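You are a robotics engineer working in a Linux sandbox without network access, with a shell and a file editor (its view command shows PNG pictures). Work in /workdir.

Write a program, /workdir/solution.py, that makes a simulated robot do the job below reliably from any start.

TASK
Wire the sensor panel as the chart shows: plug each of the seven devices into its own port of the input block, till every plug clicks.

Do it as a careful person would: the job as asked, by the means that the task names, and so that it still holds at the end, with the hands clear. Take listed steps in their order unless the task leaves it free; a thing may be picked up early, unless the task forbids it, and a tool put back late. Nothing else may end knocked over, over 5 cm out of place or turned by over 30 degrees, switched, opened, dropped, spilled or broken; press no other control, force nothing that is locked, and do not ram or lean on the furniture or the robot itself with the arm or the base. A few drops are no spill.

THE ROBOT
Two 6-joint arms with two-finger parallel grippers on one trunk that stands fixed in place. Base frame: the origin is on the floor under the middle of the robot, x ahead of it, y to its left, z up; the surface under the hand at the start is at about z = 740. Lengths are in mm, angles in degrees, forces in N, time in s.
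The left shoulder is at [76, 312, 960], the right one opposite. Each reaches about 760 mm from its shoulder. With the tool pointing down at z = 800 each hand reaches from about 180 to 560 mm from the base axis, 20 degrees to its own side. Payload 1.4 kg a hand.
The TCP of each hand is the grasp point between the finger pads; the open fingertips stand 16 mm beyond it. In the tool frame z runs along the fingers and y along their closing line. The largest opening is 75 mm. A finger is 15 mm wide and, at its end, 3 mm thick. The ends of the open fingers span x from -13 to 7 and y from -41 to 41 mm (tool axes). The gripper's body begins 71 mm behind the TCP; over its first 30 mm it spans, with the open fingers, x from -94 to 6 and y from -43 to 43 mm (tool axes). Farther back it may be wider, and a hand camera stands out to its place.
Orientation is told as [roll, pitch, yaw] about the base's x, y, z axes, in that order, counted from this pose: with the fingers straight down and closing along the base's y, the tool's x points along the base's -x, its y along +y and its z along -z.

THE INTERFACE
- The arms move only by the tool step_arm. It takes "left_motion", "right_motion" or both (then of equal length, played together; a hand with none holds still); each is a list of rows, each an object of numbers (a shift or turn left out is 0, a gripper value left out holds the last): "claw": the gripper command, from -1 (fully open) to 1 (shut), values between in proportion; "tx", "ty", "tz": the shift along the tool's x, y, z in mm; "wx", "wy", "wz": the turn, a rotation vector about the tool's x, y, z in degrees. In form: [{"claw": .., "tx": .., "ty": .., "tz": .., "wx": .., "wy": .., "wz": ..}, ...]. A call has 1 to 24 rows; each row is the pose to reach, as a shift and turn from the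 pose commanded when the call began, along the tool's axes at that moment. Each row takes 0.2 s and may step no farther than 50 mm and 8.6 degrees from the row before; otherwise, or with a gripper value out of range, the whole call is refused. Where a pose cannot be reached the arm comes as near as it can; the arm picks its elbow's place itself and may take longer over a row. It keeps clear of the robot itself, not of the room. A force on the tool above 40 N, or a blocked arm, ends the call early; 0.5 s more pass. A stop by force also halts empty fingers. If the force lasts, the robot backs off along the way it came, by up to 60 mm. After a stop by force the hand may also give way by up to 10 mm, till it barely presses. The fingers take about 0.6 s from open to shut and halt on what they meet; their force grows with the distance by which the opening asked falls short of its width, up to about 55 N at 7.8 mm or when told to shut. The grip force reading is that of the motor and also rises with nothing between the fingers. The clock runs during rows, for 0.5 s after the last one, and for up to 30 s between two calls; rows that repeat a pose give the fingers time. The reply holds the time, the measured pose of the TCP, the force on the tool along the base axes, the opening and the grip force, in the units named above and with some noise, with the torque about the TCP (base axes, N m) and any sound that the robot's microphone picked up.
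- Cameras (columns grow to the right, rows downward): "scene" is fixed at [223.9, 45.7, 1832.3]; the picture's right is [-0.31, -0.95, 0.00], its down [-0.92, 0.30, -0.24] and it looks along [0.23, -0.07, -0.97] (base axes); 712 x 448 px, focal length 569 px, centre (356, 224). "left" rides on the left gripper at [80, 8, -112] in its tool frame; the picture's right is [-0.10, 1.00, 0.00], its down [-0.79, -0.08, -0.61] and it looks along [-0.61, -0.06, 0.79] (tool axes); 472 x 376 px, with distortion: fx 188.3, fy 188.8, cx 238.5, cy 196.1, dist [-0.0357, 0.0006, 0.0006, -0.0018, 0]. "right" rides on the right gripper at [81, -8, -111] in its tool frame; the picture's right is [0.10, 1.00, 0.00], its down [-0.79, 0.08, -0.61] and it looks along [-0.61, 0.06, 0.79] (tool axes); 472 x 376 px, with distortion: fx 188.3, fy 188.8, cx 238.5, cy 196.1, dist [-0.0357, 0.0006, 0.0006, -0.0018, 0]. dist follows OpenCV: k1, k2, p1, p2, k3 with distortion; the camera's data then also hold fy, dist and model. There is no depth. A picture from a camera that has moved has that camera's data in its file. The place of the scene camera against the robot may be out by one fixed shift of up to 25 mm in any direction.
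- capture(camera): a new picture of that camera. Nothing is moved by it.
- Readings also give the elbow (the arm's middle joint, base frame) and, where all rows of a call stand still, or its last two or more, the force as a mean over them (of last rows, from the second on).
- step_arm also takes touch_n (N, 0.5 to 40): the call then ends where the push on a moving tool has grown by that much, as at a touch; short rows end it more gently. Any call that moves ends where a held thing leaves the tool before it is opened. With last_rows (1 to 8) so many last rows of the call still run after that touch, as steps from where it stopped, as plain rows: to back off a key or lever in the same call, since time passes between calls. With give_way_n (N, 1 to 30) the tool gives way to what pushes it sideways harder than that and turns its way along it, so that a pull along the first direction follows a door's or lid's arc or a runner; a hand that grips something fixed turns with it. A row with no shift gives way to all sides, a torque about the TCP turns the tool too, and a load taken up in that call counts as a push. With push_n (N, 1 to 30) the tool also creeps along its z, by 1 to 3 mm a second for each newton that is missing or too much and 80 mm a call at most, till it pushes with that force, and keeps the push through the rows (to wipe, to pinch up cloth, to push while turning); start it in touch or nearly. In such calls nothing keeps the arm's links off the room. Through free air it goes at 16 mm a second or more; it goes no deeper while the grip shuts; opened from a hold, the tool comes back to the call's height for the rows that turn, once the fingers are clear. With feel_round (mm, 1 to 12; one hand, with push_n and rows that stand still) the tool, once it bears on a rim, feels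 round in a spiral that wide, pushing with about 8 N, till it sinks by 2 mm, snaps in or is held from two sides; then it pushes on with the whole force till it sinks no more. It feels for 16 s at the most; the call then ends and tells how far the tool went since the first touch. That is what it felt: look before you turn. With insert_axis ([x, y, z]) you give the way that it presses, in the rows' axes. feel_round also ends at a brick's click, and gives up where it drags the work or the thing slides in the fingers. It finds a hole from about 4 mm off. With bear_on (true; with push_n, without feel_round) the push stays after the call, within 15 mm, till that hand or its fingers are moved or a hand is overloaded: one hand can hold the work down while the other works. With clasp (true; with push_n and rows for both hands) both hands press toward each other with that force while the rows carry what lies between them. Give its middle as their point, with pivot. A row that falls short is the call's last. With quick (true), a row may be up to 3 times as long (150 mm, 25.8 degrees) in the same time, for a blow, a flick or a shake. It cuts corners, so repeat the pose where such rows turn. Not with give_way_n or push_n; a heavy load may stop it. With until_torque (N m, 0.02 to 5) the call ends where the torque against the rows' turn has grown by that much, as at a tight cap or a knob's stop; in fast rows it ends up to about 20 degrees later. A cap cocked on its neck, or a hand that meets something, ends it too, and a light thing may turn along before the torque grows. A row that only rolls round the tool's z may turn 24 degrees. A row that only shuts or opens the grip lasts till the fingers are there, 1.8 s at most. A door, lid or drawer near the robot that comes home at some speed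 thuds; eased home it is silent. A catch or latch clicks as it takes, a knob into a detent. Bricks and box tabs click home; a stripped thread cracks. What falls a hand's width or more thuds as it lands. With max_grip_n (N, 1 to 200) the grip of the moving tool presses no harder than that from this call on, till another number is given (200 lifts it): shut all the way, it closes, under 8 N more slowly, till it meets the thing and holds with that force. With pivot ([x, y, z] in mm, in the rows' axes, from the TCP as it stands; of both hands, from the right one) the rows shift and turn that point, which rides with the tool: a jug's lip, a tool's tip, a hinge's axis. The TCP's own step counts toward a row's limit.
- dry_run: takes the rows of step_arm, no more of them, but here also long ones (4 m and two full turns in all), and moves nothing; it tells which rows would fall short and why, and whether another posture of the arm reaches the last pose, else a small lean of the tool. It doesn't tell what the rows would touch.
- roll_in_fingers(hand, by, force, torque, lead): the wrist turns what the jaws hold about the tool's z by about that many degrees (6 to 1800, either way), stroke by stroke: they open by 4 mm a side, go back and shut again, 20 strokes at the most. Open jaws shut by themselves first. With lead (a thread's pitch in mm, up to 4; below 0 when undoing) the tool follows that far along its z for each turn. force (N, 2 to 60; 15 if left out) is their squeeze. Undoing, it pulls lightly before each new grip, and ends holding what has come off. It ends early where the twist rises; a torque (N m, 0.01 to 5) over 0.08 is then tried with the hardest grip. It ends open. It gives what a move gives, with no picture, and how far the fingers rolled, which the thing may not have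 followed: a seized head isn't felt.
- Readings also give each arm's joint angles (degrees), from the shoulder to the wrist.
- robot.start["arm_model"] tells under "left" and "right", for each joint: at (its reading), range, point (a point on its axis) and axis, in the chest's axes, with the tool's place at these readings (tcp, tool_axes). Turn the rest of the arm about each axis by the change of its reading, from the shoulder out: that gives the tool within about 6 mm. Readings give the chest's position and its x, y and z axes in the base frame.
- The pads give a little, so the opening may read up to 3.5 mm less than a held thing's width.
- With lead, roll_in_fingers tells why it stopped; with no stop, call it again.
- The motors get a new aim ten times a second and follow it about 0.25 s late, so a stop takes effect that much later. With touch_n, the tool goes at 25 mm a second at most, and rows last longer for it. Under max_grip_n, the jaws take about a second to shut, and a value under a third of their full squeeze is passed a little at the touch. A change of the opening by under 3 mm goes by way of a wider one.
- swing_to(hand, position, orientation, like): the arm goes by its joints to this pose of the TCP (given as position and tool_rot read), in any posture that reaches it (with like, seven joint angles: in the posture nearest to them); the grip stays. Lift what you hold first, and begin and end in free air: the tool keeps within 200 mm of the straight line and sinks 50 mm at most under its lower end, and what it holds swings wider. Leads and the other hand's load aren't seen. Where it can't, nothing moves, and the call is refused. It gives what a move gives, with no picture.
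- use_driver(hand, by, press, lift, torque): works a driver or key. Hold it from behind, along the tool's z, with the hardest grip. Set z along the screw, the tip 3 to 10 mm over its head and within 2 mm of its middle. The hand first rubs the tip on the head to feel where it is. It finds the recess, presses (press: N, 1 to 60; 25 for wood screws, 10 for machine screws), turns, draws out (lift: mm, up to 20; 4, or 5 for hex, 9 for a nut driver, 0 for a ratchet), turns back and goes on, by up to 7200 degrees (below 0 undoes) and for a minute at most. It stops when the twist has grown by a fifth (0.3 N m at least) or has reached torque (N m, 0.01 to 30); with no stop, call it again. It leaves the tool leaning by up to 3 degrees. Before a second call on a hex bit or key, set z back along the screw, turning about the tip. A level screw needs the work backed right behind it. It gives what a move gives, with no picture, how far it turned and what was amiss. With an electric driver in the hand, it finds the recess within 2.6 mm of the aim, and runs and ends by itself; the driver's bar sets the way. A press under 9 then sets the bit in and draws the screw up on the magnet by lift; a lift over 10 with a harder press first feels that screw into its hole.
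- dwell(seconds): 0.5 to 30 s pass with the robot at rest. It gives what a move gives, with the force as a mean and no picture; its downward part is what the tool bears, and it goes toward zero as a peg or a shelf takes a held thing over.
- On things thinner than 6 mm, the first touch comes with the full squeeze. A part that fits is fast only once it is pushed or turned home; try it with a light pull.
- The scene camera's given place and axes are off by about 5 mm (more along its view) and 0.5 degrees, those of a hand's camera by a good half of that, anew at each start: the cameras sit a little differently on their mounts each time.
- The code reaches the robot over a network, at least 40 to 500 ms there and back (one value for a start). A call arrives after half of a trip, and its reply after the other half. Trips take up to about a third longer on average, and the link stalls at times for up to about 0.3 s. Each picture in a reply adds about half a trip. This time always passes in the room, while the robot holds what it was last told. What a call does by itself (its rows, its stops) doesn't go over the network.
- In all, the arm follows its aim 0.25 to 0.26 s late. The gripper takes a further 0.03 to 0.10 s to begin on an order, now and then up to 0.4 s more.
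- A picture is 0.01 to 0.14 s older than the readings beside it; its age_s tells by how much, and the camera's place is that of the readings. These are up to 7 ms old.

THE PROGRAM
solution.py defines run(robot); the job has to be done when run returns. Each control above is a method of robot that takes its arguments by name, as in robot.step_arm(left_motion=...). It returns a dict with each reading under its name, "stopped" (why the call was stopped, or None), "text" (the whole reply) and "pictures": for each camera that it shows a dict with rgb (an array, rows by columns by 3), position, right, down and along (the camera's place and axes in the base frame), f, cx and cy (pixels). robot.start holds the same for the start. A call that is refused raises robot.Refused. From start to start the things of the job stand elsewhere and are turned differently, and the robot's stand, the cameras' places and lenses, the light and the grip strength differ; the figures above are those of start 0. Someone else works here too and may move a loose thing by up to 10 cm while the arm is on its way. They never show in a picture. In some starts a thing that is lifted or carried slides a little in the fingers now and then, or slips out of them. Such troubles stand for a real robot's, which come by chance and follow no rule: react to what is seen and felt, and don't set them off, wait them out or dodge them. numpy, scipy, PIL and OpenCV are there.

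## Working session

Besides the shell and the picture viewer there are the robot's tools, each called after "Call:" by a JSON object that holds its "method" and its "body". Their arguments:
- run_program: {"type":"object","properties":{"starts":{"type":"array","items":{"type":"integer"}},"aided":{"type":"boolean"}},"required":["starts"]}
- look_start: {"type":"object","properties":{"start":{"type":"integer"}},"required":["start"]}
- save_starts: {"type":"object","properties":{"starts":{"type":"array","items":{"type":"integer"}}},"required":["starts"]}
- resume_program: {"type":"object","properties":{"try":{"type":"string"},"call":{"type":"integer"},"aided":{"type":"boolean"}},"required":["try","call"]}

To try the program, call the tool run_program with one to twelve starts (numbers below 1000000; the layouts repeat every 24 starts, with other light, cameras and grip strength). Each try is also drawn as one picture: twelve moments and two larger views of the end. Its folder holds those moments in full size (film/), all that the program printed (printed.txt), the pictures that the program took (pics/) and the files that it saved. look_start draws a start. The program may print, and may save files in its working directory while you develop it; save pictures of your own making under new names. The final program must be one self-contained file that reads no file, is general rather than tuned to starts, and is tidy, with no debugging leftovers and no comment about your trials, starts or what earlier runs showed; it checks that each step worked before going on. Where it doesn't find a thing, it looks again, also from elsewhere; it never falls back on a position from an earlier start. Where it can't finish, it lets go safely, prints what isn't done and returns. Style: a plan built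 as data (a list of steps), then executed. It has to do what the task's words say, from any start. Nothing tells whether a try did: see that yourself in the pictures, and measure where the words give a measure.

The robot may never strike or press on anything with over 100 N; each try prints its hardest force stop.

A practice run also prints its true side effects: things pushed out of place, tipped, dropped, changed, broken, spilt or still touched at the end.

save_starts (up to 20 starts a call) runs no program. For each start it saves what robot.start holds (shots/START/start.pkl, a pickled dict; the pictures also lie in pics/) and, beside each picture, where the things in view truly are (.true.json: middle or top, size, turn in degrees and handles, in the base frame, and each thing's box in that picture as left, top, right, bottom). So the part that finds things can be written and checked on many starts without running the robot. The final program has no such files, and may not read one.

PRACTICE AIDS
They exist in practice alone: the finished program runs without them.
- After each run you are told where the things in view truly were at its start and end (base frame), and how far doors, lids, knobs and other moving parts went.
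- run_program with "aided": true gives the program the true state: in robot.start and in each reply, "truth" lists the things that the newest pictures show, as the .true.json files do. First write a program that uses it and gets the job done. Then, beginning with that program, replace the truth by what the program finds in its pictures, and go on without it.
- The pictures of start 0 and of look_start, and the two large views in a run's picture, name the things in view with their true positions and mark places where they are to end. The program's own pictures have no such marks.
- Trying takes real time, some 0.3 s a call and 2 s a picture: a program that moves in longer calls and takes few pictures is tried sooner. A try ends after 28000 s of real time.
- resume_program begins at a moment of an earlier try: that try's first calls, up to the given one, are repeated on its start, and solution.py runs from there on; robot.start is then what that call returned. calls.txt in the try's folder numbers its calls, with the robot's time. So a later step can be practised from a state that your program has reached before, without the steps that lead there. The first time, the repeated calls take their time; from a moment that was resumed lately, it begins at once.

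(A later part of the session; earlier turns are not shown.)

```bash
cd /workdir && cat src/i_planning.py src/j_fitting.py
```

```text
# ---------------------------------------------------------------- choosing grips and ways

OPEN_GAP, NARROW_GAP, HOLD_GAP, RELEASE_GAP = 32.0, 24.0, 14.0, 28.0
GRIP_BACK = 34.0        # the pads go so far behind a plug's tip
SLOPES = [59, 63, 67, 72, 77, 83]       # of the fingers to the table; at less, the gripper's body meets it
PUSH_LEAN = 57.0        # a plug that leans more in the fingers is turned to this, lest the camera meet the panel
LIGHT_GRIP, TOUCH, RUB, WIGGLE, PUSH, HARD_PUSH = 1.0, 3.5, 2.0, 4.0, 20.0, 28.0      # forces
ABOVE_PLUG, ABOVE_SOCKET = 45.0, 22.0
RETREATS = [(35, 15), (28, 0), (25, 35), (15, 20), (0, 40)]       # back and up, from a plug in a socket
TETHER, CARRY_HEIGHT = 210.0, 190.0     # for the tail of a plug whose lead is plugged in at the other end
HANG_RADIUS, HANG_HEIGHT = 250.0, 345.0      # of a lead's free end about the socket of its other end


@dataclass
class Grip:
    plug: Plug              # for a grip on the cable: a plug in line with the cable at that place
    back: float             # how far behind the plug's tip the pads are
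    tool: np.ndarray
    gap: float = OPEN_GAP
    cost: float = 0.0
    way: object = None #DEV


def moved(plug, T):
    return Plug(plug.colour, placed(T, plug.tip), T[:3, :3] @ plug.axis, plug.score)


def laden_balls(held):
    backs = np.arange(5, PLUG_LENGTH, 8)
    return np.vstack([hand_balls(HOLD_GAP), np.c_[held.at(backs), plug_radius(backs) - 3]])


def fingertip_height(T, gap):
    balls = hand_balls(round(gap))
    return placed(T, balls[balls[:, 2] > 12, :3])[:, 2].min()


def grip_on(plug, back, lean, roll, skew, gap):
    """`lean` lies between fingers and plug, with the camera on the nose's side; `roll` is about the plug, `skew` across it."""
    closing = rot(plug.axis, roll) @ unit(np.cross(plug.axis, UP))
    over = np.cross(closing, plug.axis)
    c, s = math.cos(math.radians(lean)), math.sin(math.radians(lean))
    R = rot(over, skew) @ np.stack([s * plug.axis + c * over, closing, c * plug.axis - s * over], 1)
    lowest = fingertip_height(pose(R, plug.at(back) - R @ PAD), gap)
    return Grip(plug, back, pose(R, plug.at(back) - min(lowest, 2.5) * over - R @ PAD), gap, (min(lowest, 0) / 1.5) ** 2)


def lean_of(held):
    """The angle between the fingers and the held plug; below zero if the camera is on the cable's side."""
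    return math.degrees(math.atan2(held.axis[0], held.axis[2]))


def back_of(held):
    """How far behind the held plug's tip the pads are."""
    return (held.tip - PAD) @ held.axis


def swivelled(held, lean):
    """The held plug, turned between the pads."""
    axis = rot([0, 1, 0], lean) @ UP
    return Plug(held.colour, held.at(back_of(held)) + back_of(held) * axis, axis)


def fits_socket(held):
    """Whether the pads are on the plug's body, and the fingers at an angle that leaves them room at a socket."""
    return BODY_FROM + 4 < back_of(held) < BODY_TO + 3 and 35 < lean_of(held) < 82


def low_grips(plug):
    """Grips that leave the hand clear of the panel when the plug points down."""
    for slope, roll, skew, gap in grid(SLOPES, [0, -8, 8], [0, -10, 10], [OPEN_GAP, NARROW_GAP]):
        lean = slope + rise_of(plug.axis)
        if 45 < lean < 80:
            grip = grip_on(plug, GRIP_BACK, lean, roll, skew, gap)
            grip.cost += (max(lean - PUSH_LEAN, 0) / 7) ** 2 + (roll / 7) ** 2 + (skew / 7) ** 2 + 2 * (gap < OPEN_GAP) + (rise_of(plug.axis) / 20) ** 2
            grip.way = np.array([lean, roll, skew, gap]).round() #DEV
            yield grip


def top_grips(plug, back=GRIP_BACK, gaps=(OPEN_GAP, NARROW_GAP, 20.0), turned=0, cost=12.0):
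    """Grips from above. They need little room, but serve only to lay the plug elsewhere."""
    for slope, roll, skew, gap in grid([70, 85, 100, 120], [0, -15, 15, -35, 35], [0, -20, 20], gaps):
        grip = grip_on(plug, back, slope + rise_of(plug.axis) * (-1 if turned else 1), roll, turned + skew, gap)
        grip.cost += cost + ((slope - 80) / 22) ** 2 + (roll / 12) ** 2 + (skew / 14) ** 2 + (OPEN_GAP - gap) / 5
        grip.way = np.array([slope, roll, turned + skew, gap, back]).round() #DEV
        yield grip


def turned_grips(plug):
    """Grips from above for a plug that points away from the robot."""
    return top_grips(plug, turned=180, cost=15.0)


def cable_grips(plug):
    """Grips on the cable, where it lies on the table."""
    for i, turned in itertools.product(range(2, min(len(plug.cable) - 2, 20), 3), (0, 180)):
        back, axis = PLUG_LENGTH + CABLE_STEP * i, unit(plug.cable[i - 2] - plug.cable[i + 2])
        if plug.cable[i, 2] < 12 and PANEL.distance(plug.cable[i:i + 1])[0] > 10:
            yield from top_grips(Plug(plug.colour, plug.cable[i] + back * axis, axis), back, [NARROW_GAP], turned, 24 + i / 2)


def best_grip(arm, bench, grips, limit):
    """The cheapest of these grips that the arm reaches and that costs less than the limit, or None."""
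    grips, best = [grip for grip in grips if grip.cost < limit], None
    for gap in {grip.gap for grip in grips}:
        some = [grip for grip in grips if grip.gap == gap]
        costs = np.max([bench.crowding([shifted(grip.tool, height * UP) for grip in some], hand_balls(opening), [5, 6, 4])
                        for height, opening in ((0, gap), (0, HOLD_GAP + 4), (20, gap))], 0)
        beside = bench.bendable.query([placed(grip.tool, PAD + [[0, -10, 0], [0, 10, 0]]) for grip in some])[0].min(1)
        for grip, cost in zip(some, costs + 6 * ramp(-beside, -13, -7)):      # a cable beside the plug might be pinched with it
            tried = np.reshape([apart(T, grip.tool) for T in bench.failed_grips], (-1, 2))
            grip.cost += cost + (np.exp(-(tried[:, 0] / 14) ** 2) * (2 + 5 * np.exp(-(tried[:, 1] / 20) ** 2))).sum()
    for grip in sorted(grips, key=lambda grip: grip.cost)[:70]:
        if grip.cost > limit:
            break
        q = arm.joints_for(grip.tool, arm.rest)
        if q is not None:
            grip.cost += (max(60 - q[2], 0) / 12) ** 2
            if grip.cost < limit and arm.joints_for(shifted(grip.tool, ABOVE_PLUG * UP), q) is not None:
                best, limit = grip, grip.cost
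    return best


def open_spots(arm, here):
    """Where a free lead's plug, now here, might be laid: middles, headings, costs, and from where the lead is dragged to them."""
    x, y, pointing = grid(np.arange(-130, 100, 32), np.arange(230, 431, 33), [200, 230, 260]).T
    middles = np.c_[x, arm.sign * y, 0 * x]
    costs = ((pointing - 240) / 60) ** 2 + ((y - 280) / 120) ** 2 + np.linalg.norm((middles - here)[:, :2], axis=1) / 50
    return middles, arm.sign * pointing, costs, here


def tethered_spots(arm, socket, curls=(42,)):
    """The same for a lead whose cable arches from the socket to the table and curls on from there, best by 42 degrees."""
    bearing, curl = grid(np.arange(39, 160, 6), curls).T
    pointing = arm.sign * (bearing + curl)
    middles = SOCKETS[socket] + 130 * heading(arm.sign * bearing) + 61 * heading(pointing)
    costs = ((bearing - 87) / 35) ** 2 + ((curl - 42) / 12) ** 2
    return middles, pointing, costs, SOCKETS[socket] + HANG_RADIUS * unit(middles - SOCKETS[socket])


def relay_spots(arm):
    """The same for a lead that the other arm is to have: in front of the panel, on that arm's side."""
    x, y, pointing = grid([-175, -160, -145], np.arange(0, 181, 30), [230, 260]).T
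    middles = np.c_[x, -arm.sign * y, 0 * x]
    return middles, arm.sign * pointing, ((y - 180) / 60) ** 2, middles


def free_places(arm, bench, held, spots, ways):
    """(cost, plug) for those spots where the table is free, cheapest first. `ways` (slope, skew) are grips that need room."""
    middles, pointing, costs, origins = spots
    middles, axes = middles * [1, 1, 0] + REST_HEIGHT * UP, heading(pointing)
    costs = costs + (np.maximum(middles[:, 0], 0) / 30) ** 2      # far off, the wrist can't bend to a plug that points back
    costs = costs + 8 * np.exp(-(cdist(middles, bench.tried_places) / 35) ** 2).sum(1)
    spine = middles[:, None] + np.array([-20, 0, 25, 50])[:, None] * axes[:, None]
    for spare, weight in ((bench.lookup(bench.from_edge, spine) - 10, 12), (bench.movable.query(spine)[0] - 12, 12), (bench.bendable.query(spine)[0], 4)):
        costs = costs + weight * np.maximum(1 - spare.min(1) / 30, 0) ** 2
    trail = np.hstack([spine, np.linspace(middles, np.broadcast_to(origins, middles.shape) * [1, 1, 0] + REST_HEIGHT * UP, 6, axis=1)])
    costs = costs + 25 * np.maximum(1 - bench.restless.query(trail)[0].min(1) / 55, 0) ** 2
    costs = costs + 1.5 * (bench.bendable.query(trail[:, 5:])[0] < 15).sum(1)
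    plugs = [Plug(held.colour, middle + GRIP_BACK * axis, axis) for middle, axis in zip(middles, axes)]
    tools = [[grip_on(plug, GRIP_BACK, slope, 0, skew, OPEN_GAP).tool for plug in plugs] for slope, skew in ways]
    costs = costs + np.max([bench.crowding(poses, hand_balls(NARROW_GAP), [12, 16, 4]) for poses in tools], 0)
    places = []
    for index in np.argsort(costs):
        q = arm.joints_for(tools[0][index], arm.rest, margin=6.0)
        if q is not None and all(arm.joints_for(shifted(poses[index], 30 * UP), q, margin=6.0) is not None for poses in tools):
            places.append((costs[index] + (max(65 - q[2], 0) / 12) ** 2, plugs[index]))
        if len(places) == 25 or len(places) > 10 and costs[index] > min(places, key=lambda place: place[0])[0] + 6:
            break
    return sorted(places, key=lambda place: place[0])


def lay_down_pose(arm, bench, held, spots):
    """The tool's pose that puts the held plug where it can be taken again, or None."""
    lean, back = lean_of(held), back_of(held)
    slope, skew = float(np.clip(lean % 180, 75, 100)), 180 * (lean < 0)
    for cost, plug in free_places(arm, bench, held, spots, [(slope, skew), (70, 0)]):
        for height in (2, 10, 20, 35):
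            T = shifted(grip_on(plug, back, slope, 0, skew, OPEN_GAP).tool, height * UP)
            if bench.room([T], hand_balls(OPEN_GAP))[0, 0] > 2 and arm.joints_for(T, arm.rest) is not None:
                note('place', plug.at(33).round(), round(bearing_of(plug.axis)), round(cost, 1)) #DEV
                bench.tried_places = np.vstack([bench.tried_places, plug.at(GRIP_BACK)])
                return T
    return None


def hang_pose(arm, bench, held, socket):
    """The tool's pose that lets the lead's free end dangle beyond the place where it is to lie, or None."""
    for cost, plug in free_places(arm, bench, held, tethered_spots(arm, socket), [(70, 0)]):
        for radius, give in itertools.product((HANG_RADIUS, HANG_RADIUS - 45), (0, -20, -40, -60)):
            over = SOCKETS[socket] + radius * unit((plug.at(GRIP_BACK) - SOCKETS[socket]) * [1, 1, 0])
            R = upright(held, -10 * arm.sign, over, give)[:3, :3]
            tail = over * [1, 1, 0] + [-25 + 0.3 * give, 0, HANG_HEIGHT]
            T = pose(R, tail - R @ held.at(PLUG_LENGTH))
            q = arm.joints_for(T, arm.rest, margin=12.0)
            sunk = None if q is None else arm.joints_for(shifted(T, -75 * UP), q, margin=8.0)
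            if sunk is not None and min(arm.room(q), arm.room(sunk)) > 18:
                note('hang for', plug.at(33).round(), round(cost, 1), 'radius', radius, 'give', give, q.round()) #DEV
                return T
    return None


def upright(held, yaw, tip, give=0.0):
    """The tool's pose that points the held plug down at `tip`; `give` lowers the camera's side by so many degrees."""
    R = tool_axes(yaw, 60)
    R = rot(R[:, 1], -give) @ Rotation.align_vectors([-UP], [R @ held.axis])[0].as_matrix() @ R
    return pose(R, tip - R @ held.tip)


def backed_off(T, yaw, back=35, up=15):
    return shifted(T, up * UP - back * heading(yaw))


def least_give(bench, held, yaw, mouth):
    """How far the held plug has to slant at the socket's mouth for the hand to keep clear of the panel, and the cost."""
    gives = np.array([0.0] if lean_of(held) < PUSH_LEAN + 5 else [0.0, -3, -6, -9, -12])
    costs = bench.crowding([upright(held, yaw, mouth - 5 * UP, give) for give in gives], hand_balls(HOLD_GAP), [11, 9, 14]) + (gives / 5) ** 2
    return gives[costs.argmin()], costs.min()


def approaches(arm, bench, held, socket):
    """The ways (yaw, give) in which the hand can set the held plug into the socket and push it home, cheapest first."""
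    mouth, seat, choices = SOCKETS[socket], standing(socket).tip, []
    turned = held if lean_of(held) < PUSH_LEAN + 5 else swivelled(held, PUSH_LEAN)
    for yaw in np.arange(-110, 111, 5.0):
        give, cost = least_give(bench, held, yaw, mouth)
        hover, pushed = upright(held, yaw, mouth + ABOVE_SOCKET * UP, give), upright(turned, yaw, seat, give=3)
        q = arm.joints_for(pushed, arm.rest, margin=5.0)
        if q is not None and all(arm.joints_for(T, q) is not None for T in (hover, shifted(hover, -28 * UP))):
            leaving = [upright(turned, yaw, seat), backed_off(upright(turned, yaw, seat), yaw)]
            cost += bench.crowding([hover, pushed], hand_balls(HOLD_GAP), [9, 9, 14]).sum()
            cost += bench.crowding(leaving, hand_balls(RELEASE_GAP), [6, 6, 8]).max() + 4 * (arm.joints_for(leaving[1], q) is None)
            cost += (max(18 - arm.room(q + arm.bend(q, turned.tip, -PUSH * UP)), 0) / 5) ** 2
            choices.append((cost + ((yaw + 20 * arm.sign) / 60) ** 2, yaw, give))
    note('yaws', [(int(y), int(g), round(c, 1)) for c, y, g in sorted(choices)[:6]]) #DEV
    return [choice[1:] for choice in sorted(choices)]


def strain(tails, mate):
    """Prices the places of a plug's tail where its cable is taut, or so low and slack that it may wind round the mate."""
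    span = np.linalg.norm(tails - standing(mate).at(PLUG_LENGTH), axis=1)
    return (np.maximum(span - TETHER, 0) / 10) ** 2 + (np.maximum(CARRY_HEIGHT - tails[:, 2], 0) / 60) ** 2


def route(arm, bench, goal, gap, held, mate):
    """Joint waypoints to the goal, or None: straight, or by way of a place over each end."""
    balls = laden_balls(held) if held else hand_balls(max(gap or 0, 2 * round(arm.gap / 2)))

    def leg(A, B):
        poses = glide(A, B, 22, 10)
        pull = strain(np.array([placed(T, held.at(PLUG_LENGTH)) for T in poses]), mate) if mate else 0
        return apart(A, B)[0] / 60 + (bench.crowding(poses, balls, [14, 12, 16]) + pull).sum()

    def ways_out(T):
        back = unit(np.cross(UP, T[:3, 1]))
        places = [shifted(T, height * UP + aside) for height in (0, 40, 85, 130, 175) if T[2, 3] + height < 290 or not height
                  for aside in (np.zeros(3), 60 * back, [-70, 0, 0], [-140, 0, 0])]
        return [(leg(T, place), place) for place in places if arm.joints_for(place, arm.rest) is not None] or [(0, T)]

    def walk(stops):
        path = [arm.q]
        for A, B in zip(stops, stops[1:]):
            part = arm.straight(A, B, path[-1])
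            if part is None:
                return None
            path += part
        return path[1:]

    if all(arm.joints_for(goal, q, margin=2.5) is None for q in (arm.rest, arm.q)):
        return None
    start = arm.tool()
    best_cost, best = leg(start, goal), walk([start, goal])
    if best and best_cost < apart(start, goal)[0] / 60 + 1.5:
        return best
    best_cost = best_cost if best else math.inf
    pairs = [(a + b, apart(A, B)[0] / 60, A, B) for (a, A), (b, B) in itertools.product(ways_out(start), ways_out(goal))]
    for ends, length, A, B in sorted(pairs, key=lambda pair: pair[0] + pair[1])[:150]:
        if ends + length > best_cost:
            break
        cost = ends + leg(A, B)
        path = walk([start, A, B, goal]) if cost < best_cost - 0.3 else None
        if path:
            best_cost, best = cost, path
    note('route cost', round(best_cost, 1), 'length', round(apart(start, goal)[0] / 60, 1)) #DEV
    return best


# ---------------------------------------------------------------- getting a plug into a socket

class Fitting:
    """A held plug at a socket. Places are told from the socket's mouth: ahead, sideways, up."""

    def __init__(self, arm, bench, held, yaw, socket):
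        self.arm, self.bench, self.held, self.yaw, self.mouth = arm, bench, held, yaw, SOCKETS[socket]

    def look(self):
        self.arm.look(self.bench.plugged)

    def tip(self):
        return rot(UP, -self.yaw) @ (placed(self.arm.tool(), self.held.tip) - self.mouth)

    def tool_for(self, tip, give=0.0, lean=None):
        held = self.held if lean is None else swivelled(self.held, lean)
        return upright(held, self.yaw, self.mouth + rot(UP, self.yaw) @ tip, give)

    def press_along(self, goal, speed, rub=0.0):
        self.arm.line(goal, speed=speed, free=False, pressing=(self.held.tip, rub * heading(self.yaw) - TOUCH * UP))
        self.look()

    def wiggle(self, goal, circling, force):
        """Presses down, and round in a circle, with these forces."""
        sides = [circling * min(step / 3, 1) * heading(self.yaw + 30 * step) for step in range(1, 16)] + [np.zeros(3)] * 2
        self.arm.send([self.arm.leaning(goal, self.held.tip, side - force * UP) for side in sides])

    def find_mouth(self, give):
        """The camera can't tell well how far ahead the plug is. So its nose is set on the near rim and slid on till it drops in."""
        arm, drift = self.arm, -2 * math.sin(math.radians(self.yaw))        # a sweep across the arm's reach strays sideways
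        for behind, aside, farthest in ((7, 0, 5), (5, 0, 8), (8, 1.2, 8), (4, -1.2, 8)):
            above = self.tool_for([-behind, aside, 6], give)
            arm.line(above, speed=0.3)
            self.look()
            arm.settle(above, self.held.tip, [2.5, 1.0, 2.5], 2)
            note('before', 'yaw', self.yaw, 'give', give, 'tip', self.tip()) #DEV
            truth('before', arm, self.held) #DEV
            if np.linalg.norm(self.tip() - [-behind, aside, 6]) > 10:       # something holds the hand back
                break
            arm.line(shifted(above, -8 * UP), speed=0.08, free=False)
            _, sideways, rim = self.tip()
            self.press_along(self.tool_for([6, aside - drift - 0.7 * (sideways - aside), rim - 0.7], give), 0.015, RUB)
            ahead, sideways, height = self.tip()
            note('lowered tip', self.tip(), 'rim', rim.round(1)) #DEV
            truth('lowered', arm, self.held) #DEV
            sunk = min(rim - 2.3, -1.5)
            if -8 < ahead < 5.2 and abs(sideways) < 4 and -10.5 < height < sunk and (ahead > -2 or self.is_caught(give)):
                return True
            if -4 < ahead < farthest and abs(sideways) < 2.5 and sunk - 1 < height < min(rim - 0.7, 1.2) and self.unwedge(sunk):
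                return True
            drift = float(np.clip(drift + 0.8 * (sideways - aside), -5, 5))
            self.withdraw()
        return False

    def unwedge(self, sunk):
        """A nose that sticks in the mouth tells how the plug truly leans. Rights the plug, and tells whether it then sinks."""
        supposed, self.held = self.held, swivelled(self.held, self.told_lean())
        goal = self.tool_for([0, 0, self.tip()[2] - 1], least_give(self.bench, self.held, self.yaw, self.mouth)[0])
        self.arm.line(goal, speed=0.1, free=False, pressing=(self.held.tip, -TOUCH * UP))
        self.wiggle(goal, 1.5, 2 * TOUCH)
        self.look()
        note('stirred', self.tip(), round(lean_of(supposed)), round(lean_of(self.held))) #DEV
        ahead, sideways, height = self.tip()
        if math.hypot(ahead, sideways) < 4 and height < sunk:
            return True
        self.held = supposed
        return False

    def is_caught(self, give):
        """A nose that has dropped beside the socket, not into it, can be drawn back freely."""
        before = self.tip()
        self.press_along(self.tool_for(before - [7, 0, 0.7], give), 0.04, -0.7 * RUB)
        note('back test', before, self.tip()) #DEV
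        back, _, down = before - self.tip()
        if back > 7.5 or down > 3.5:
            return False
        self.press_along(self.tool_for(before - [0, 0, 0.7], give), 0.1)
        return True

    def told_lean(self):
        """How the plug must lean in the fingers for its nose to be in the middle of the socket."""
        T, back = self.arm.tool(), back_of(self.held)
        run = (self.mouth - placed(T, self.held.at(back)))[:2]
        x, _, z = [*run, -math.sqrt(max(back ** 2 - run @ run, 1))] @ T[:3, :3]
        return math.degrees(math.atan2(x, z))

    def is_borne(self):
        """Whether the plug is still between the pads, and its nose no deeper than the socket."""
        return self.arm.gap > 10 and self.tip()[2] > -14

    def stand_up(self, lean):
        """Raises the wrist while the socket holds the nose, so that the plug turns to this lean in a light grip.

        Tells whether the socket still bears the plug.
        """
        if not self.arm.aim_is_sure:
            self.arm.confirm_aim()
        self.arm.grip(0, max_grip_n=LIGHT_GRIP)
        behind, depth = 4.5, self.tip()[2] - 1
        for _ in range(3):
            self.press_along(self.tool_for([-behind, 0, depth], lean=lean), 0.15)
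            self.held = swivelled(self.held, self.told_lean())
            note('stood up, lean', round(lean_of(self.held)), 'tip', self.tip(), 'gap', self.arm.gap) #DEV
            truth('stood', self.arm, self.held) #DEV
            if lean_of(self.held) < lean + 4 or not self.is_borne():
                break
            behind += 0.6 * (lean_of(self.held) - lean)
        self.arm.grip(0, max_grip_n=200)
        return self.is_borne()

    def push(self, force, gives):
        """Pushes with the hand rocked to each of these angles, and wiggles, till the plug clicks. Tells whether it did."""
        arm = self.arm
        for give, wiggling in list(itertools.product(gives, (False, True)))[:-1]:
            if LATCHING not in arm.heard and arm.gap > 10 and self.tip()[2] > -25:
                goal = self.tool_for([0, 0, self.tip()[2] - 3], give)
                if wiggling:
                    self.wiggle(goal, WIGGLE, PUSH)
                else:
                    arm.ease_to(arm.leaning(goal, self.held.tip, -force * UP), 8)
                note('pressed', give, wiggling, 'F', _DEV['last'][arm.side + '_ft_force'], 'tip', self.tip(), LATCHING in arm.heard) #DEV
                truth('pressed', arm, self.held, True) #DEV
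        arm.relax()
        return LATCHING in arm.heard

    def push_home(self):
        """A plug only latches upright, and how it leans in the fingers is known to a few degrees at best."""
        surprise = self.told_lean() - lean_of(self.held)
        self.held = swivelled(self.held, lean_of(self.held) + surprise - np.clip(surprise, -7, 1))
        note('lean', round(lean_of(self.held)), 'surprise', round(surprise)) #DEV
        if lean_of(self.held) > PUSH_LEAN + 6 and not self.stand_up(PUSH_LEAN - 2):
            return False
        return self.push(PUSH, [1, 6]) or self.is_borne() and self.stand_up(PUSH_LEAN - 9) and self.push(HARD_PUSH, [3, 9, 15, -3])

    def withdraw(self):
        """Draws the plug clear of the socket, pulling harder while it sticks. Tells whether it came out."""
        arm, heard = self.arm, set(self.arm.heard)
        for pull in (3, 10, 16, 22, 28):
            higher = self.tip() - np.clip(self.tip(), [-3, -3, -6], [3, 3, -6])
            arm.ease_to(arm.leaning(self.tool_for(higher, 3), self.held.tip, pull * UP), 5)
            note('pulled', pull, self.tip()) #DEV
            if self.tip()[2] > 2:
                break
        clear = self.tip()[2] > 2
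        if clear:
            arm.line(self.tool_for([0, 0, ABOVE_SOCKET]), speed=0.3, free=False)
        else:
            arm.relax()
        arm.heard = heard
        return clear
```

```bash
cd /workdir && cat src/a_geometry.py src/b_view.py src/c_panel.py src/d_hand.py
```

```text
# ---------------------------------------------------------------- geometry

UP = np.array([0.0, 0.0, 1.0])
DOWN_POSE = np.diag([-1.0, 1.0, -1.0])


def unit(v):
    v = np.asarray(v, float)
    return v / (np.linalg.norm(v, axis=-1, keepdims=True) + 1e-12)


def rot(axis, degrees):
    return cv2.Rodrigues(unit(axis) * math.radians(degrees))[0]


def rotvec(R):
    return Rotation.from_matrix(R).as_rotvec()


def pose(R, p):
    T = np.eye(4)
    T[:3, :3], T[:3, 3] = R, p
    return T


def inv(T):
    return pose(T[:3, :3].T, -T[:3, :3].T @ T[:3, 3])


def placed(T, points):
    return np.asarray(points, float) @ T[:3, :3].T + T[:3, 3]


def shifted(T, by):
    return pose(T[:3, :3], T[:3, 3] + by)


def nudged(T, d):
    """T shifted by d[:3] (mm) and turned about its own origin by d[3:] (radians), in the outer axes."""
    return pose(cv2.Rodrigues(np.asarray(d[3:], float))[0] @ T[:3, :3], T[:3, 3] + d[:3])


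def difference(A, B):
    """The nudge that takes A to B."""
    return np.r_[B[:3, 3] - A[:3, 3], rotvec(B[:3, :3] @ A[:3, :3].T)]


def between(A, B, share):
    return nudged(A, share * difference(A, B))


def apart(A, B):
    """Distance (mm) and angle (degrees) between two poses."""
    d = difference(A, B)
    return np.linalg.norm(d[:3]), math.degrees(np.linalg.norm(d[3:]))


def squared_up(columns):
    u, _, vt = np.linalg.svd(np.array(columns, float).T)
    return u @ vt


def tool_axes(yaw, tilt):
    """At yaw 0 the hand's camera is on the robot's side of the fingers; a positive tilt lowers it."""
    return rot(UP, yaw) @ rot([0, 1, 0], -tilt) @ DOWN_POSE


def glide(A, B, most_mm, most_degrees):
    """Poses from just after A to B. Roll, tilt and yaw change evenly, so the wrist never turns round the back."""
    mm = apart(A, B)[0]
    a, b = Rotation.from_matrix([A[:3, :3] @ DOWN_POSE, B[:3, :3] @ DOWN_POSE]).as_euler('xyz', degrees=True)
    count = max(1, math.ceil(max(mm / most_mm, np.linalg.norm(b - a) / most_degrees)))
    shares = np.arange(1, count + 1)[:, None] / count
    turns = Rotation.from_euler('xyz', a + shares * (b - a), degrees=True).as_matrix() @ DOWN_POSE
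    return [pose(R, p) for R, p in zip(turns, A[:3, 3] + shares * (B[:3, 3] - A[:3, 3]))]


def heading(degrees, rise=0.0):
    a, b = np.broadcast_arrays(np.radians(degrees), np.radians(rise))
    return np.stack([np.cos(a) * np.cos(b), np.sin(a) * np.cos(b), np.sin(b)], -1)


def bearing_of(v):
    return math.degrees(math.atan2(v[1], v[0]))


def rise_of(v):
    return math.degrees(math.atan2(v[2], math.hypot(v[0], v[1])))


def grid(*ranges):
    return np.stack(np.meshgrid(*ranges, indexing='ij'), -1).reshape(-1, len(ranges)).astype(float)


def ramp(value, low, high):
    return np.clip((value - low) / (high - low), 0, 1)


# ---------------------------------------------------------------- pictures

def sample(image, uv):
    flat = uv.reshape(-1, 2).astype(np.float32)
    n = len(flat)
    flat = np.concatenate([flat, np.zeros((1024 - n % 1024, 2), np.float32)]).reshape(-1, 1024, 2)
    out = cv2.remap(image, flat, None, cv2.INTER_LINEAR, borderMode=cv2.BORDER_REPLICATE)
    return out.reshape((-1,) + image.shape[2:])[:n].reshape(uv.shape[:-1] + image.shape[2:])


class View:
    """A picture and the pose T of its camera (camera axes: right, down, along)."""

    def __init__(self, picture):
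        self.rgb = np.asarray(picture['rgb'])[:, :, :3].astype(np.float32)
        self.height, self.width = self.rgb.shape[:2]
        self.focus = np.array([picture['f'], picture.get('fy', picture['f'])])
        self.centre = np.array([picture['cx'], picture['cy']])
        self.distortion = [float(k) for k in picture.get('dist', [0] * 5)]
        self.told = pose(squared_up([picture['right'], picture['down'], picture['along']]), picture['position'])
        self.T = self.told
        self.blind = np.zeros((self.height, self.width), bool)
        r, g, b = np.moveaxis(self.rgb, 2, 0)
        total = r + g + b + 40
        self.channel = {'light': 0.5 * np.log(total), 'yellow': (r + g - 2 * b) / total, 'green': 3 * (g - r) / total}
        table = self.channel['yellow'] < -0.09
        self.table_level = float(np.median(b[table])) if table.sum() > 3000 else None
        self.table_tone = float(np.percentile(self.channel['yellow'][table], 30)) if table.sum() > 3000 else -0.2
        self.tints = {}

    def project(self, points, T=None):
        T = self.T if T is None else T
        Q = (np.asarray(points, float) - T[:3, 3]) @ T[:3, :3]
        z = np.maximum(Q[..., 2], 1e-3)
        x, y = np.clip(Q[..., 0] / z, -2.5, 2.5), np.clip(Q[..., 1] / z, -2.5, 2.5)
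        k1, k2, p1, p2, _ = self.distortion
        r2 = np.minimum(x * x + y * y, 6.0)
        g = 1 + k1 * r2 + k2 * r2 * r2
        x, y = x * g + 2 * p1 * x * y + p2 * (r2 + 2 * x * x), y * g + p1 * (r2 + 2 * y * y) + 2 * p2 * x * y
        return np.stack([x, y], -1) * self.focus + self.centre

    def shows(self, uv):
        u, v = np.round(uv[..., 0]).astype(int), np.round(uv[..., 1]).astype(int)
        inside = (u >= 2) & (u < self.width - 2) & (v >= 2) & (v < self.height - 2)
        return inside & ~self.blind[np.clip(v, 0, self.height - 1), np.clip(u, 0, self.width - 1)]

    def cover(self, bodies, grow, T=None):
        """Mask of the convex bodies (each a set of points), grown by so many pixels."""
        T = self.T if T is None else T
        mask = np.zeros(self.blind.shape, np.uint8)
        for body in bodies:
            uv = self.project(body[(body - T[:3, 3]) @ T[:3, 2] > 5], T)
            if len(uv) > 2:
                cv2.fillConvexPoly(mask, cv2.convexHull(np.round(uv).astype(np.int32)), 1)
        return cv2.dilate(mask, cv2.getStructuringElement(cv2.MORPH_ELLIPSE, (2 * grow + 1,) * 2)) > 0


class Outline:
    """Points on the edges of a known body; a camera's pose is found by laying them on a picture's edges."""

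    def __init__(self):
        self.rows, self.boxes = [], []

    def add(self, point, along, out, channel, sign, faces=(UP, -UP), part=''):
        """`sign` is 1 where the channel is higher inside the body, -1 where it is lower, 0 where either may be."""
        self.rows.append((point, along, out, *faces, channel, sign, part))

    def add_box(self, low, high, channel, sign, spacing):
        low, high, eye = np.array(low, float), np.array(high, float), np.eye(3)
        self.boxes.append((low, high))
        for i, sj, sk in itertools.product(range(3), (-1, 1), (-1, 1)):
            face_j, face_k = sj * eye[(i + 1) % 3], sk * eye[(i + 2) % 3]
            count = round((high[i] - low[i]) / spacing)
            for step in range(1, count):
                point = (low + high) / 2 + (high - low) * ((step / count - 0.5) * eye[i] + (face_j + face_k) / 2)
                self.add(point, eye[i], face_j + face_k, channel, sign, (face_j, face_k))

    def add_dark_disc(self, centre, radius, part=''):
        for out in heading(np.arange(0, 360, 30)):
            self.add(centre + radius * out, np.cross(UP, out), out, 'light', -1, part=part)

    def finish(self):
        (self.point, self.along, self.out, self.face1, self.face2,
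         self.channel, self.sign, self.part) = (np.array(column) for column in zip(*self.rows))
        return self

    def distance(self, points):
        """From the body's boxes; below zero inside one."""
        points, nearest = np.ascontiguousarray(points.T, np.float32), np.inf
        for low, high in np.array(self.boxes, np.float32)[..., None]:
            beyond = np.maximum(low - points, points - high)
            nearest = np.minimum(nearest, np.sqrt((np.maximum(beyond, 0) ** 2).sum(0)) + np.minimum(beyond.max(0), 0))
        return nearest

    def hides(self, eye, points):
        points, hidden = np.ascontiguousarray(points.T, np.float32), False
        per_mm = 1 / (eye[:, None].astype(np.float32) - points + np.float32(1e-4))
        for low, high in np.array(self.boxes, np.float32)[..., None]:
            a, b = (low + 0.3 - points) * per_mm, (high - 0.3 - points) * per_mm
            hidden = hidden | (np.maximum(np.minimum(a, b).max(0), 0) < np.minimum(np.maximum(a, b).min(0), 1))
        return hidden

    def match(self, view, T, reach, without=()):
        """The points in sight, their pixels and normals, how far off along these an edge is seen, and whether one is."""
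        ray = unit(T[:3, 3] - self.point)
        f1, f2 = (ray * self.face1).sum(1), (ray * self.face2).sum(1)
        use = np.where(self.sign == 0, np.maximum(f1, f2) > 0.05, (f1 * f2 < 0) & (np.maximum(f1, f2) > 0.2))
        uv = view.project(self.point, T)
        use &= view.shows(uv) & (ray @ T[:3, 2] < -0.3) & ~np.isin(self.part, list(without))
        use[use] = ~self.hides(T[:3, 3], self.point[use])
        index, uv = np.flatnonzero(use), uv[use]
        normal = unit(view.project(self.point[index] + 0.5 * self.along[index], T) - uv)[:, ::-1] * [1, -1]
        normal *= np.sign(((view.project(self.point[index] + 0.5 * self.out[index], T) - uv) * normal).sum(1))[:, None]
        steps = np.arange(-reach - 1.5, reach + 1.6, 0.5)
        spots = uv[:, None] + normal[:, None] * steps[:, None]
        profile = np.zeros(spots.shape[:2], np.float32)
        for name, image in view.channel.items():
            rows = self.channel[index] == name
            profile[rows] = sample(image, spots[rows])
        drop, sign = profile[:, :-4] - profile[:, 4:], self.sign[index][:, None]
        drop = np.where(sign == 0, np.abs(drop), drop * sign)
        middle = drop[:, 1:-1]
        peak = (middle >= drop[:, :-2]) & (middle > drop[:, 2:]) & (middle > 0.045)
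        score = peak * np.sqrt(np.abs(middle)) * (1 - 0.5 * (steps[3:-3] / reach) ** 2)
        i, k = np.arange(len(index)), score.argmax(1)
        a, b, c = drop[i, k], drop[i, k + 1], drop[i, k + 2]
        offset = steps[k + 3] + 0.25 * (a - c) / np.minimum(a - 2 * b + c, -1e-6)
        return index, uv, normal, offset, (score[i, k] > 0) & view.shows(spots[i, k + 3])

    def track(self, view, T, reaches, spread, without=()):
        """The fitted camera pose, the share of edge points that it explains, and its information matrix."""
        start, prior = T, np.repeat(spread, 3) ** -2.0
        for reach in reaches:
            index, uv, normal, offset, found = self.match(view, T, reach, without)
            if found.sum() < 25:
                return start, 0.0, np.zeros((6, 6))
            points, seen, normal = self.point[index[found]], (uv + normal * offset[:, None])[found], normal[found]
            now = view.project(points, T)
            error = ((seen - now) * normal).sum(1)
            J = np.stack([((view.project(points, nudged(T, d)) - now) * normal).sum(1) for d in np.eye(6) * 1e-4], 1) * 1e4
            moved, step = difference(start, T), np.zeros(6)
            for _ in range(4):
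                weight = 0.5 / (1 + ((error - J @ step) / max(0.4, 0.25 * reach)) ** 2) ** 2
                information = J.T @ (J * weight[:, None])
                step = np.linalg.solve(information + np.diag(prior), J.T @ (weight * error) - prior * moved)
            T = nudged(T, step)
        return T, float((np.abs(error - J @ step) < 0.8).sum() / len(index)), information


# ---------------------------------------------------------------- the panel
# Panel frame: origin on the table under the panel's middle, x away from the robot, y to the left.

PLATE, BLOCK = (104.6, 184.5), (95.2, 51.5)        # half sizes
DEVICE_HALF_WIDTH, DEVICE_FROM, DEVICE_TO = 14.9, 113.0, 181.5
PLATE_TOP = 8.3
BOX_TOP, SOCKET_TOP = PLATE_TOP + 22.0, PLATE_TOP + 27.6
DEVICE_SOCKET_Y, PORT_Y = 127.9, 21.0
BORE = {'yellow': 4.2, 'green': 5.05, 'black': 5.9}
DEVICES = {'NETWORK': (72, 1, 'green'), 'BIN A': (24, 1, 'yellow'), 'BIN B': (-24, 1, 'yellow'), 'BIN C': (-72, 1, 'yellow'),
           'SUPPLY': (72, -1, 'black'), 'NEST': (24, -1, 'yellow'), 'VACUUM': (-24, -1, 'yellow')}
PORTS = {'NET': (72, 1, 'green'), '1': (24, 1, 'yellow'), '3': (-24, 1, 'yellow'), '5': (-72, 1, 'yellow'),
         '24 V': (72, -1, 'black'), '2': (24, -1, 'yellow'), '6': (-72, -1, 'yellow')}
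SOCKETS = {name: np.array([x, side * y, SOCKET_TOP])
           for table, y in ((DEVICES, DEVICE_SOCKET_Y), (PORTS, PORT_Y)) for name, (x, side, _) in table.items()}
CAP = np.array([-24, -PORT_Y, PLATE_TOP + 32.7])


def device_box(name):
    x, side, _ = DEVICES[name]
    near, far = sorted([side * DEVICE_FROM, side * DEVICE_TO])
    return np.array([x - DEVICE_HALF_WIDTH, near, PLATE_TOP]), np.array([x + DEVICE_HALF_WIDTH, far, BOX_TOP])


def panel_outline():
    outline = Outline()
    outline.add_box([-PLATE[0], -PLATE[1], 0], [*PLATE, PLATE_TOP], 'yellow', 1, 5)
    outline.add_box([-BLOCK[0], -BLOCK[1], PLATE_TOP], [*BLOCK, BOX_TOP], 'light', 0, 5)
    for name, (x, side, colour) in DEVICES.items():
        channel, sign = ('light', -1) if colour == 'black' else (colour, 1)
        outline.add_box(*device_box(name), channel, sign, 4)
        for edge, y in itertools.product((-1, 1), np.linspace(145, 177, 8)):
            outline.add([x + 8.3 * edge, side * y, BOX_TOP + 0.2], [0, 1, 0], [edge, 0, 0], channel, -sign)
    for name, (_, _, colour) in {**DEVICES, **PORTS}.items():
        outline.add_dark_disc(SOCKETS[name], BORE[colour], name)
    outline.add_dark_disc(CAP, 9.1)
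    for x, y in itertools.product((-96, 96), (-90, 90)):
        outline.add_dark_disc(np.array([x, y, PLATE_TOP]), 3.35)
    return outline.finish()


PANEL = panel_outline()


def panel_pattern(points):
    """Weights of table, yellow and green at these points of the panel's plan."""
    x, y = points[..., 0], points[..., 1]
    beyond = np.maximum(np.abs(x) - PLATE[0], np.abs(y) - PLATE[1])
    weights = np.stack([np.where(beyond < 0, -1.0, 0.5 * (beyond < 25)), -1.0 * (beyond < 0), 0.0 * x], -1)
    for name, (_, _, colour) in DEVICES.items():
        low, high = device_box(name)
        if colour != 'black':
            weights[(x > low[0]) & (x < high[0]) & (y > low[1]) & (y < high[1]), 1 if colour == 'yellow' else 2] = 3.0
    return weights.astype(np.float32)


def find_panel(view, table_z):
    """Searches a whole picture for the panel. Gives the camera's pose in the panel frame, share and information."""
    cell, eye = 4.0, view.told[:3, 3]
    xs, ys = eye[0] + np.arange(-500, 501, cell), eye[1] + np.arange(-600, 601, cell)
    uv = view.project(grid(xs, ys, [table_z + 0.7 * BOX_TOP]).reshape(len(xs), len(ys), 3), view.told)
    yellow, green = sample(view.channel['yellow'], uv), sample(view.channel['green'], uv)
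    plan = np.dstack([ramp(-yellow, 0.08, 0.16), ramp(yellow, 0.25, 0.45), ramp(green, 0.3, 0.5) * (yellow > -0.1)])
    plan = (plan * view.shows(uv)[..., None]).astype(np.float32)
    span = np.arange(-232, 233, cell)
    cells = grid(span, span, [0]).reshape(len(span), len(span), 3)
    guesses = []
    for turn in range(-32, 33, 4):
        score = cv2.matchTemplate(plan, panel_pattern(cells @ rot(UP, turn)), cv2.TM_CCORR)
        i, j = np.unravel_index(score.argmax(), score.shape)
        guesses.append((score[i, j], turn, xs[i] - span[0], ys[j] - span[0]))
    _, turn, x, y = max(guesses)
    return lock_on_panel(view, inv(pose(rot(UP, turn), [x, y, table_z])) @ view.told)


def lock_on_panel(view, T, without=()):
    """Fits the panel's outline from a rough pose, starting again from poses near it until the fit is clear."""
    random = np.random.default_rng(0)
    in_sight = PANEL.point[view.shows(view.project(PANEL.point, T))]
    middle = pose(np.eye(3), in_sight.mean(0) if len(in_sight) else np.zeros(3))
    best = (T, 0.0, np.zeros((6, 6)))
    for attempt in range(16):
        jolt = random.normal(size=6) * [5, 5, 8, 0.05, 0.05, 0.03] * (attempt > 0)
        guess = nudged(middle, jolt) @ inv(middle) @ (best[0] if attempt % 2 else T)
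        fit = PANEL.track(view, guess, [12, 12, 10, 8, 8, 6, 6, 5, 4, 3, 2, 2], (20, 0.08), without)
        best = max(best, fit, key=lambda fit: fit[1])
        if best[1] > 0.7:
            break
    return best


# ---------------------------------------------------------------- the hand's shape (tool frame)

PAD = np.array([0.0, 0.0, 11.0])        # the point between the pads that is put on a plug's axis
FINGER_Z = [-52, -40, -32, -25, -20, -12, -8, 0, 3, 13, 16]
FINGER_BACK = [-92, -48, -36, -31.8, -28.8, -24, -21.7, -16.5, -14.6, -5.2, -3]     # x of the slanted edge
FINGER_THICKNESS = [25, 19.2, 15.9, 12.9, 10.8, 7.4, 6.6, 5.1, 4.6, 2.8, 2.5]
FINGER_FRONT = 7.0      # x of the straight edge, on the camera's side


def hand_silhouette(gap):
    """Convex pieces of the gripper that its own camera sees."""
    def piece(outline, side=1, offset=0.0):
        return np.array([[FINGER_FRONT, side * (offset + y), z] for y, z in outline], float)
    pieces = [piece([(-37, -63), (37, -63), (38, -90), (20, -101), (20, -112), (-20, -112), (-20, -101), (-38, -90)])]
    for side in (-1, 1):
        pieces.append(np.vstack([piece([(0, 16), (3, 16), (7.4, -12), (0, -12)], side, gap / 2), [-25, side * gap / 2, -12]]))
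        pieces.append(np.vstack([piece([(0, -12), (7.4, -12), (21, -42), (25, -62), (10, -80), (0, -80)], side, gap / 2),
                                 [[-25, side * gap / 2, -12], [-60, side * gap / 2, -60]]]))
    return pieces


def finger_outline(gap):
    outline, faces = Outline(), ([1, 0, 0], [-1, 0, 0])
    for side in (-1, 1):
        def outer(z):
            return np.array([FINGER_FRONT, side * (gap / 2 + np.interp(z, FINGER_Z, FINGER_THICKNESS)), z])

        def inner(z):
            return np.array([np.interp(z, FINGER_Z, FINGER_BACK), side * gap / 2, z])

        for edge, out, lowest in ((outer, side, -39), (inner, -side, -31)):
            for z in np.arange(lowest, 13, 1.5):
                outline.add(edge(z), unit(edge(z + 0.3) - edge(z - 0.3)), [0, out, 0], 'light', -1, faces)
        for y in (0.3, 0.8, 1.3):
            outline.add([FINGER_FRONT, side * (gap / 2 + y), 14.6], [0, 1, 0], UP, 'light', -1, faces)
    return outline.finish()


@functools.lru_cache
def hand_balls(gap):
    """Balls (x, y, z, radius) that fill the fingers, the gripper's body, the wrist and the camera on its stalk."""
    balls = [[x, y, z, 12] for x, y, z in grid([-82, -57, -32, -6], [-31, -10, 10, 31], [-76, -95])]
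    balls += [[-44, 0, -130, 35], [-44, 0, -167, 45], [-44, 0, -230, 45], [87, -6, -119, 15], [87, 6, -119, 15]]
    balls += [[x, 0, -128, 10] for x in (5, 25, 45, 65)] + [[-94, y, -71, 0] for y in (-43, -21, 0, 21, 43)]
    for side, z in itertools.product((-1, 1), (16, 13, 8, 3, -4, -12, -22, -32, -42, -52)):
        back, thickness = np.interp(z, FINGER_Z, FINGER_BACK), np.interp(z, FINGER_Z, FINGER_THICKNESS)
        for x in np.linspace(back, FINGER_FRONT, 2 + int((FINGER_FRONT - back) / 12)):
            taper = np.interp(x, [back, FINGER_FRONT], [0.6 if z > -50 else 1, 1])
            balls += [[x, side * (gap / 2 + y), z, 0] for y in (0, thickness * taper)]
    return np.array(balls, float)
```

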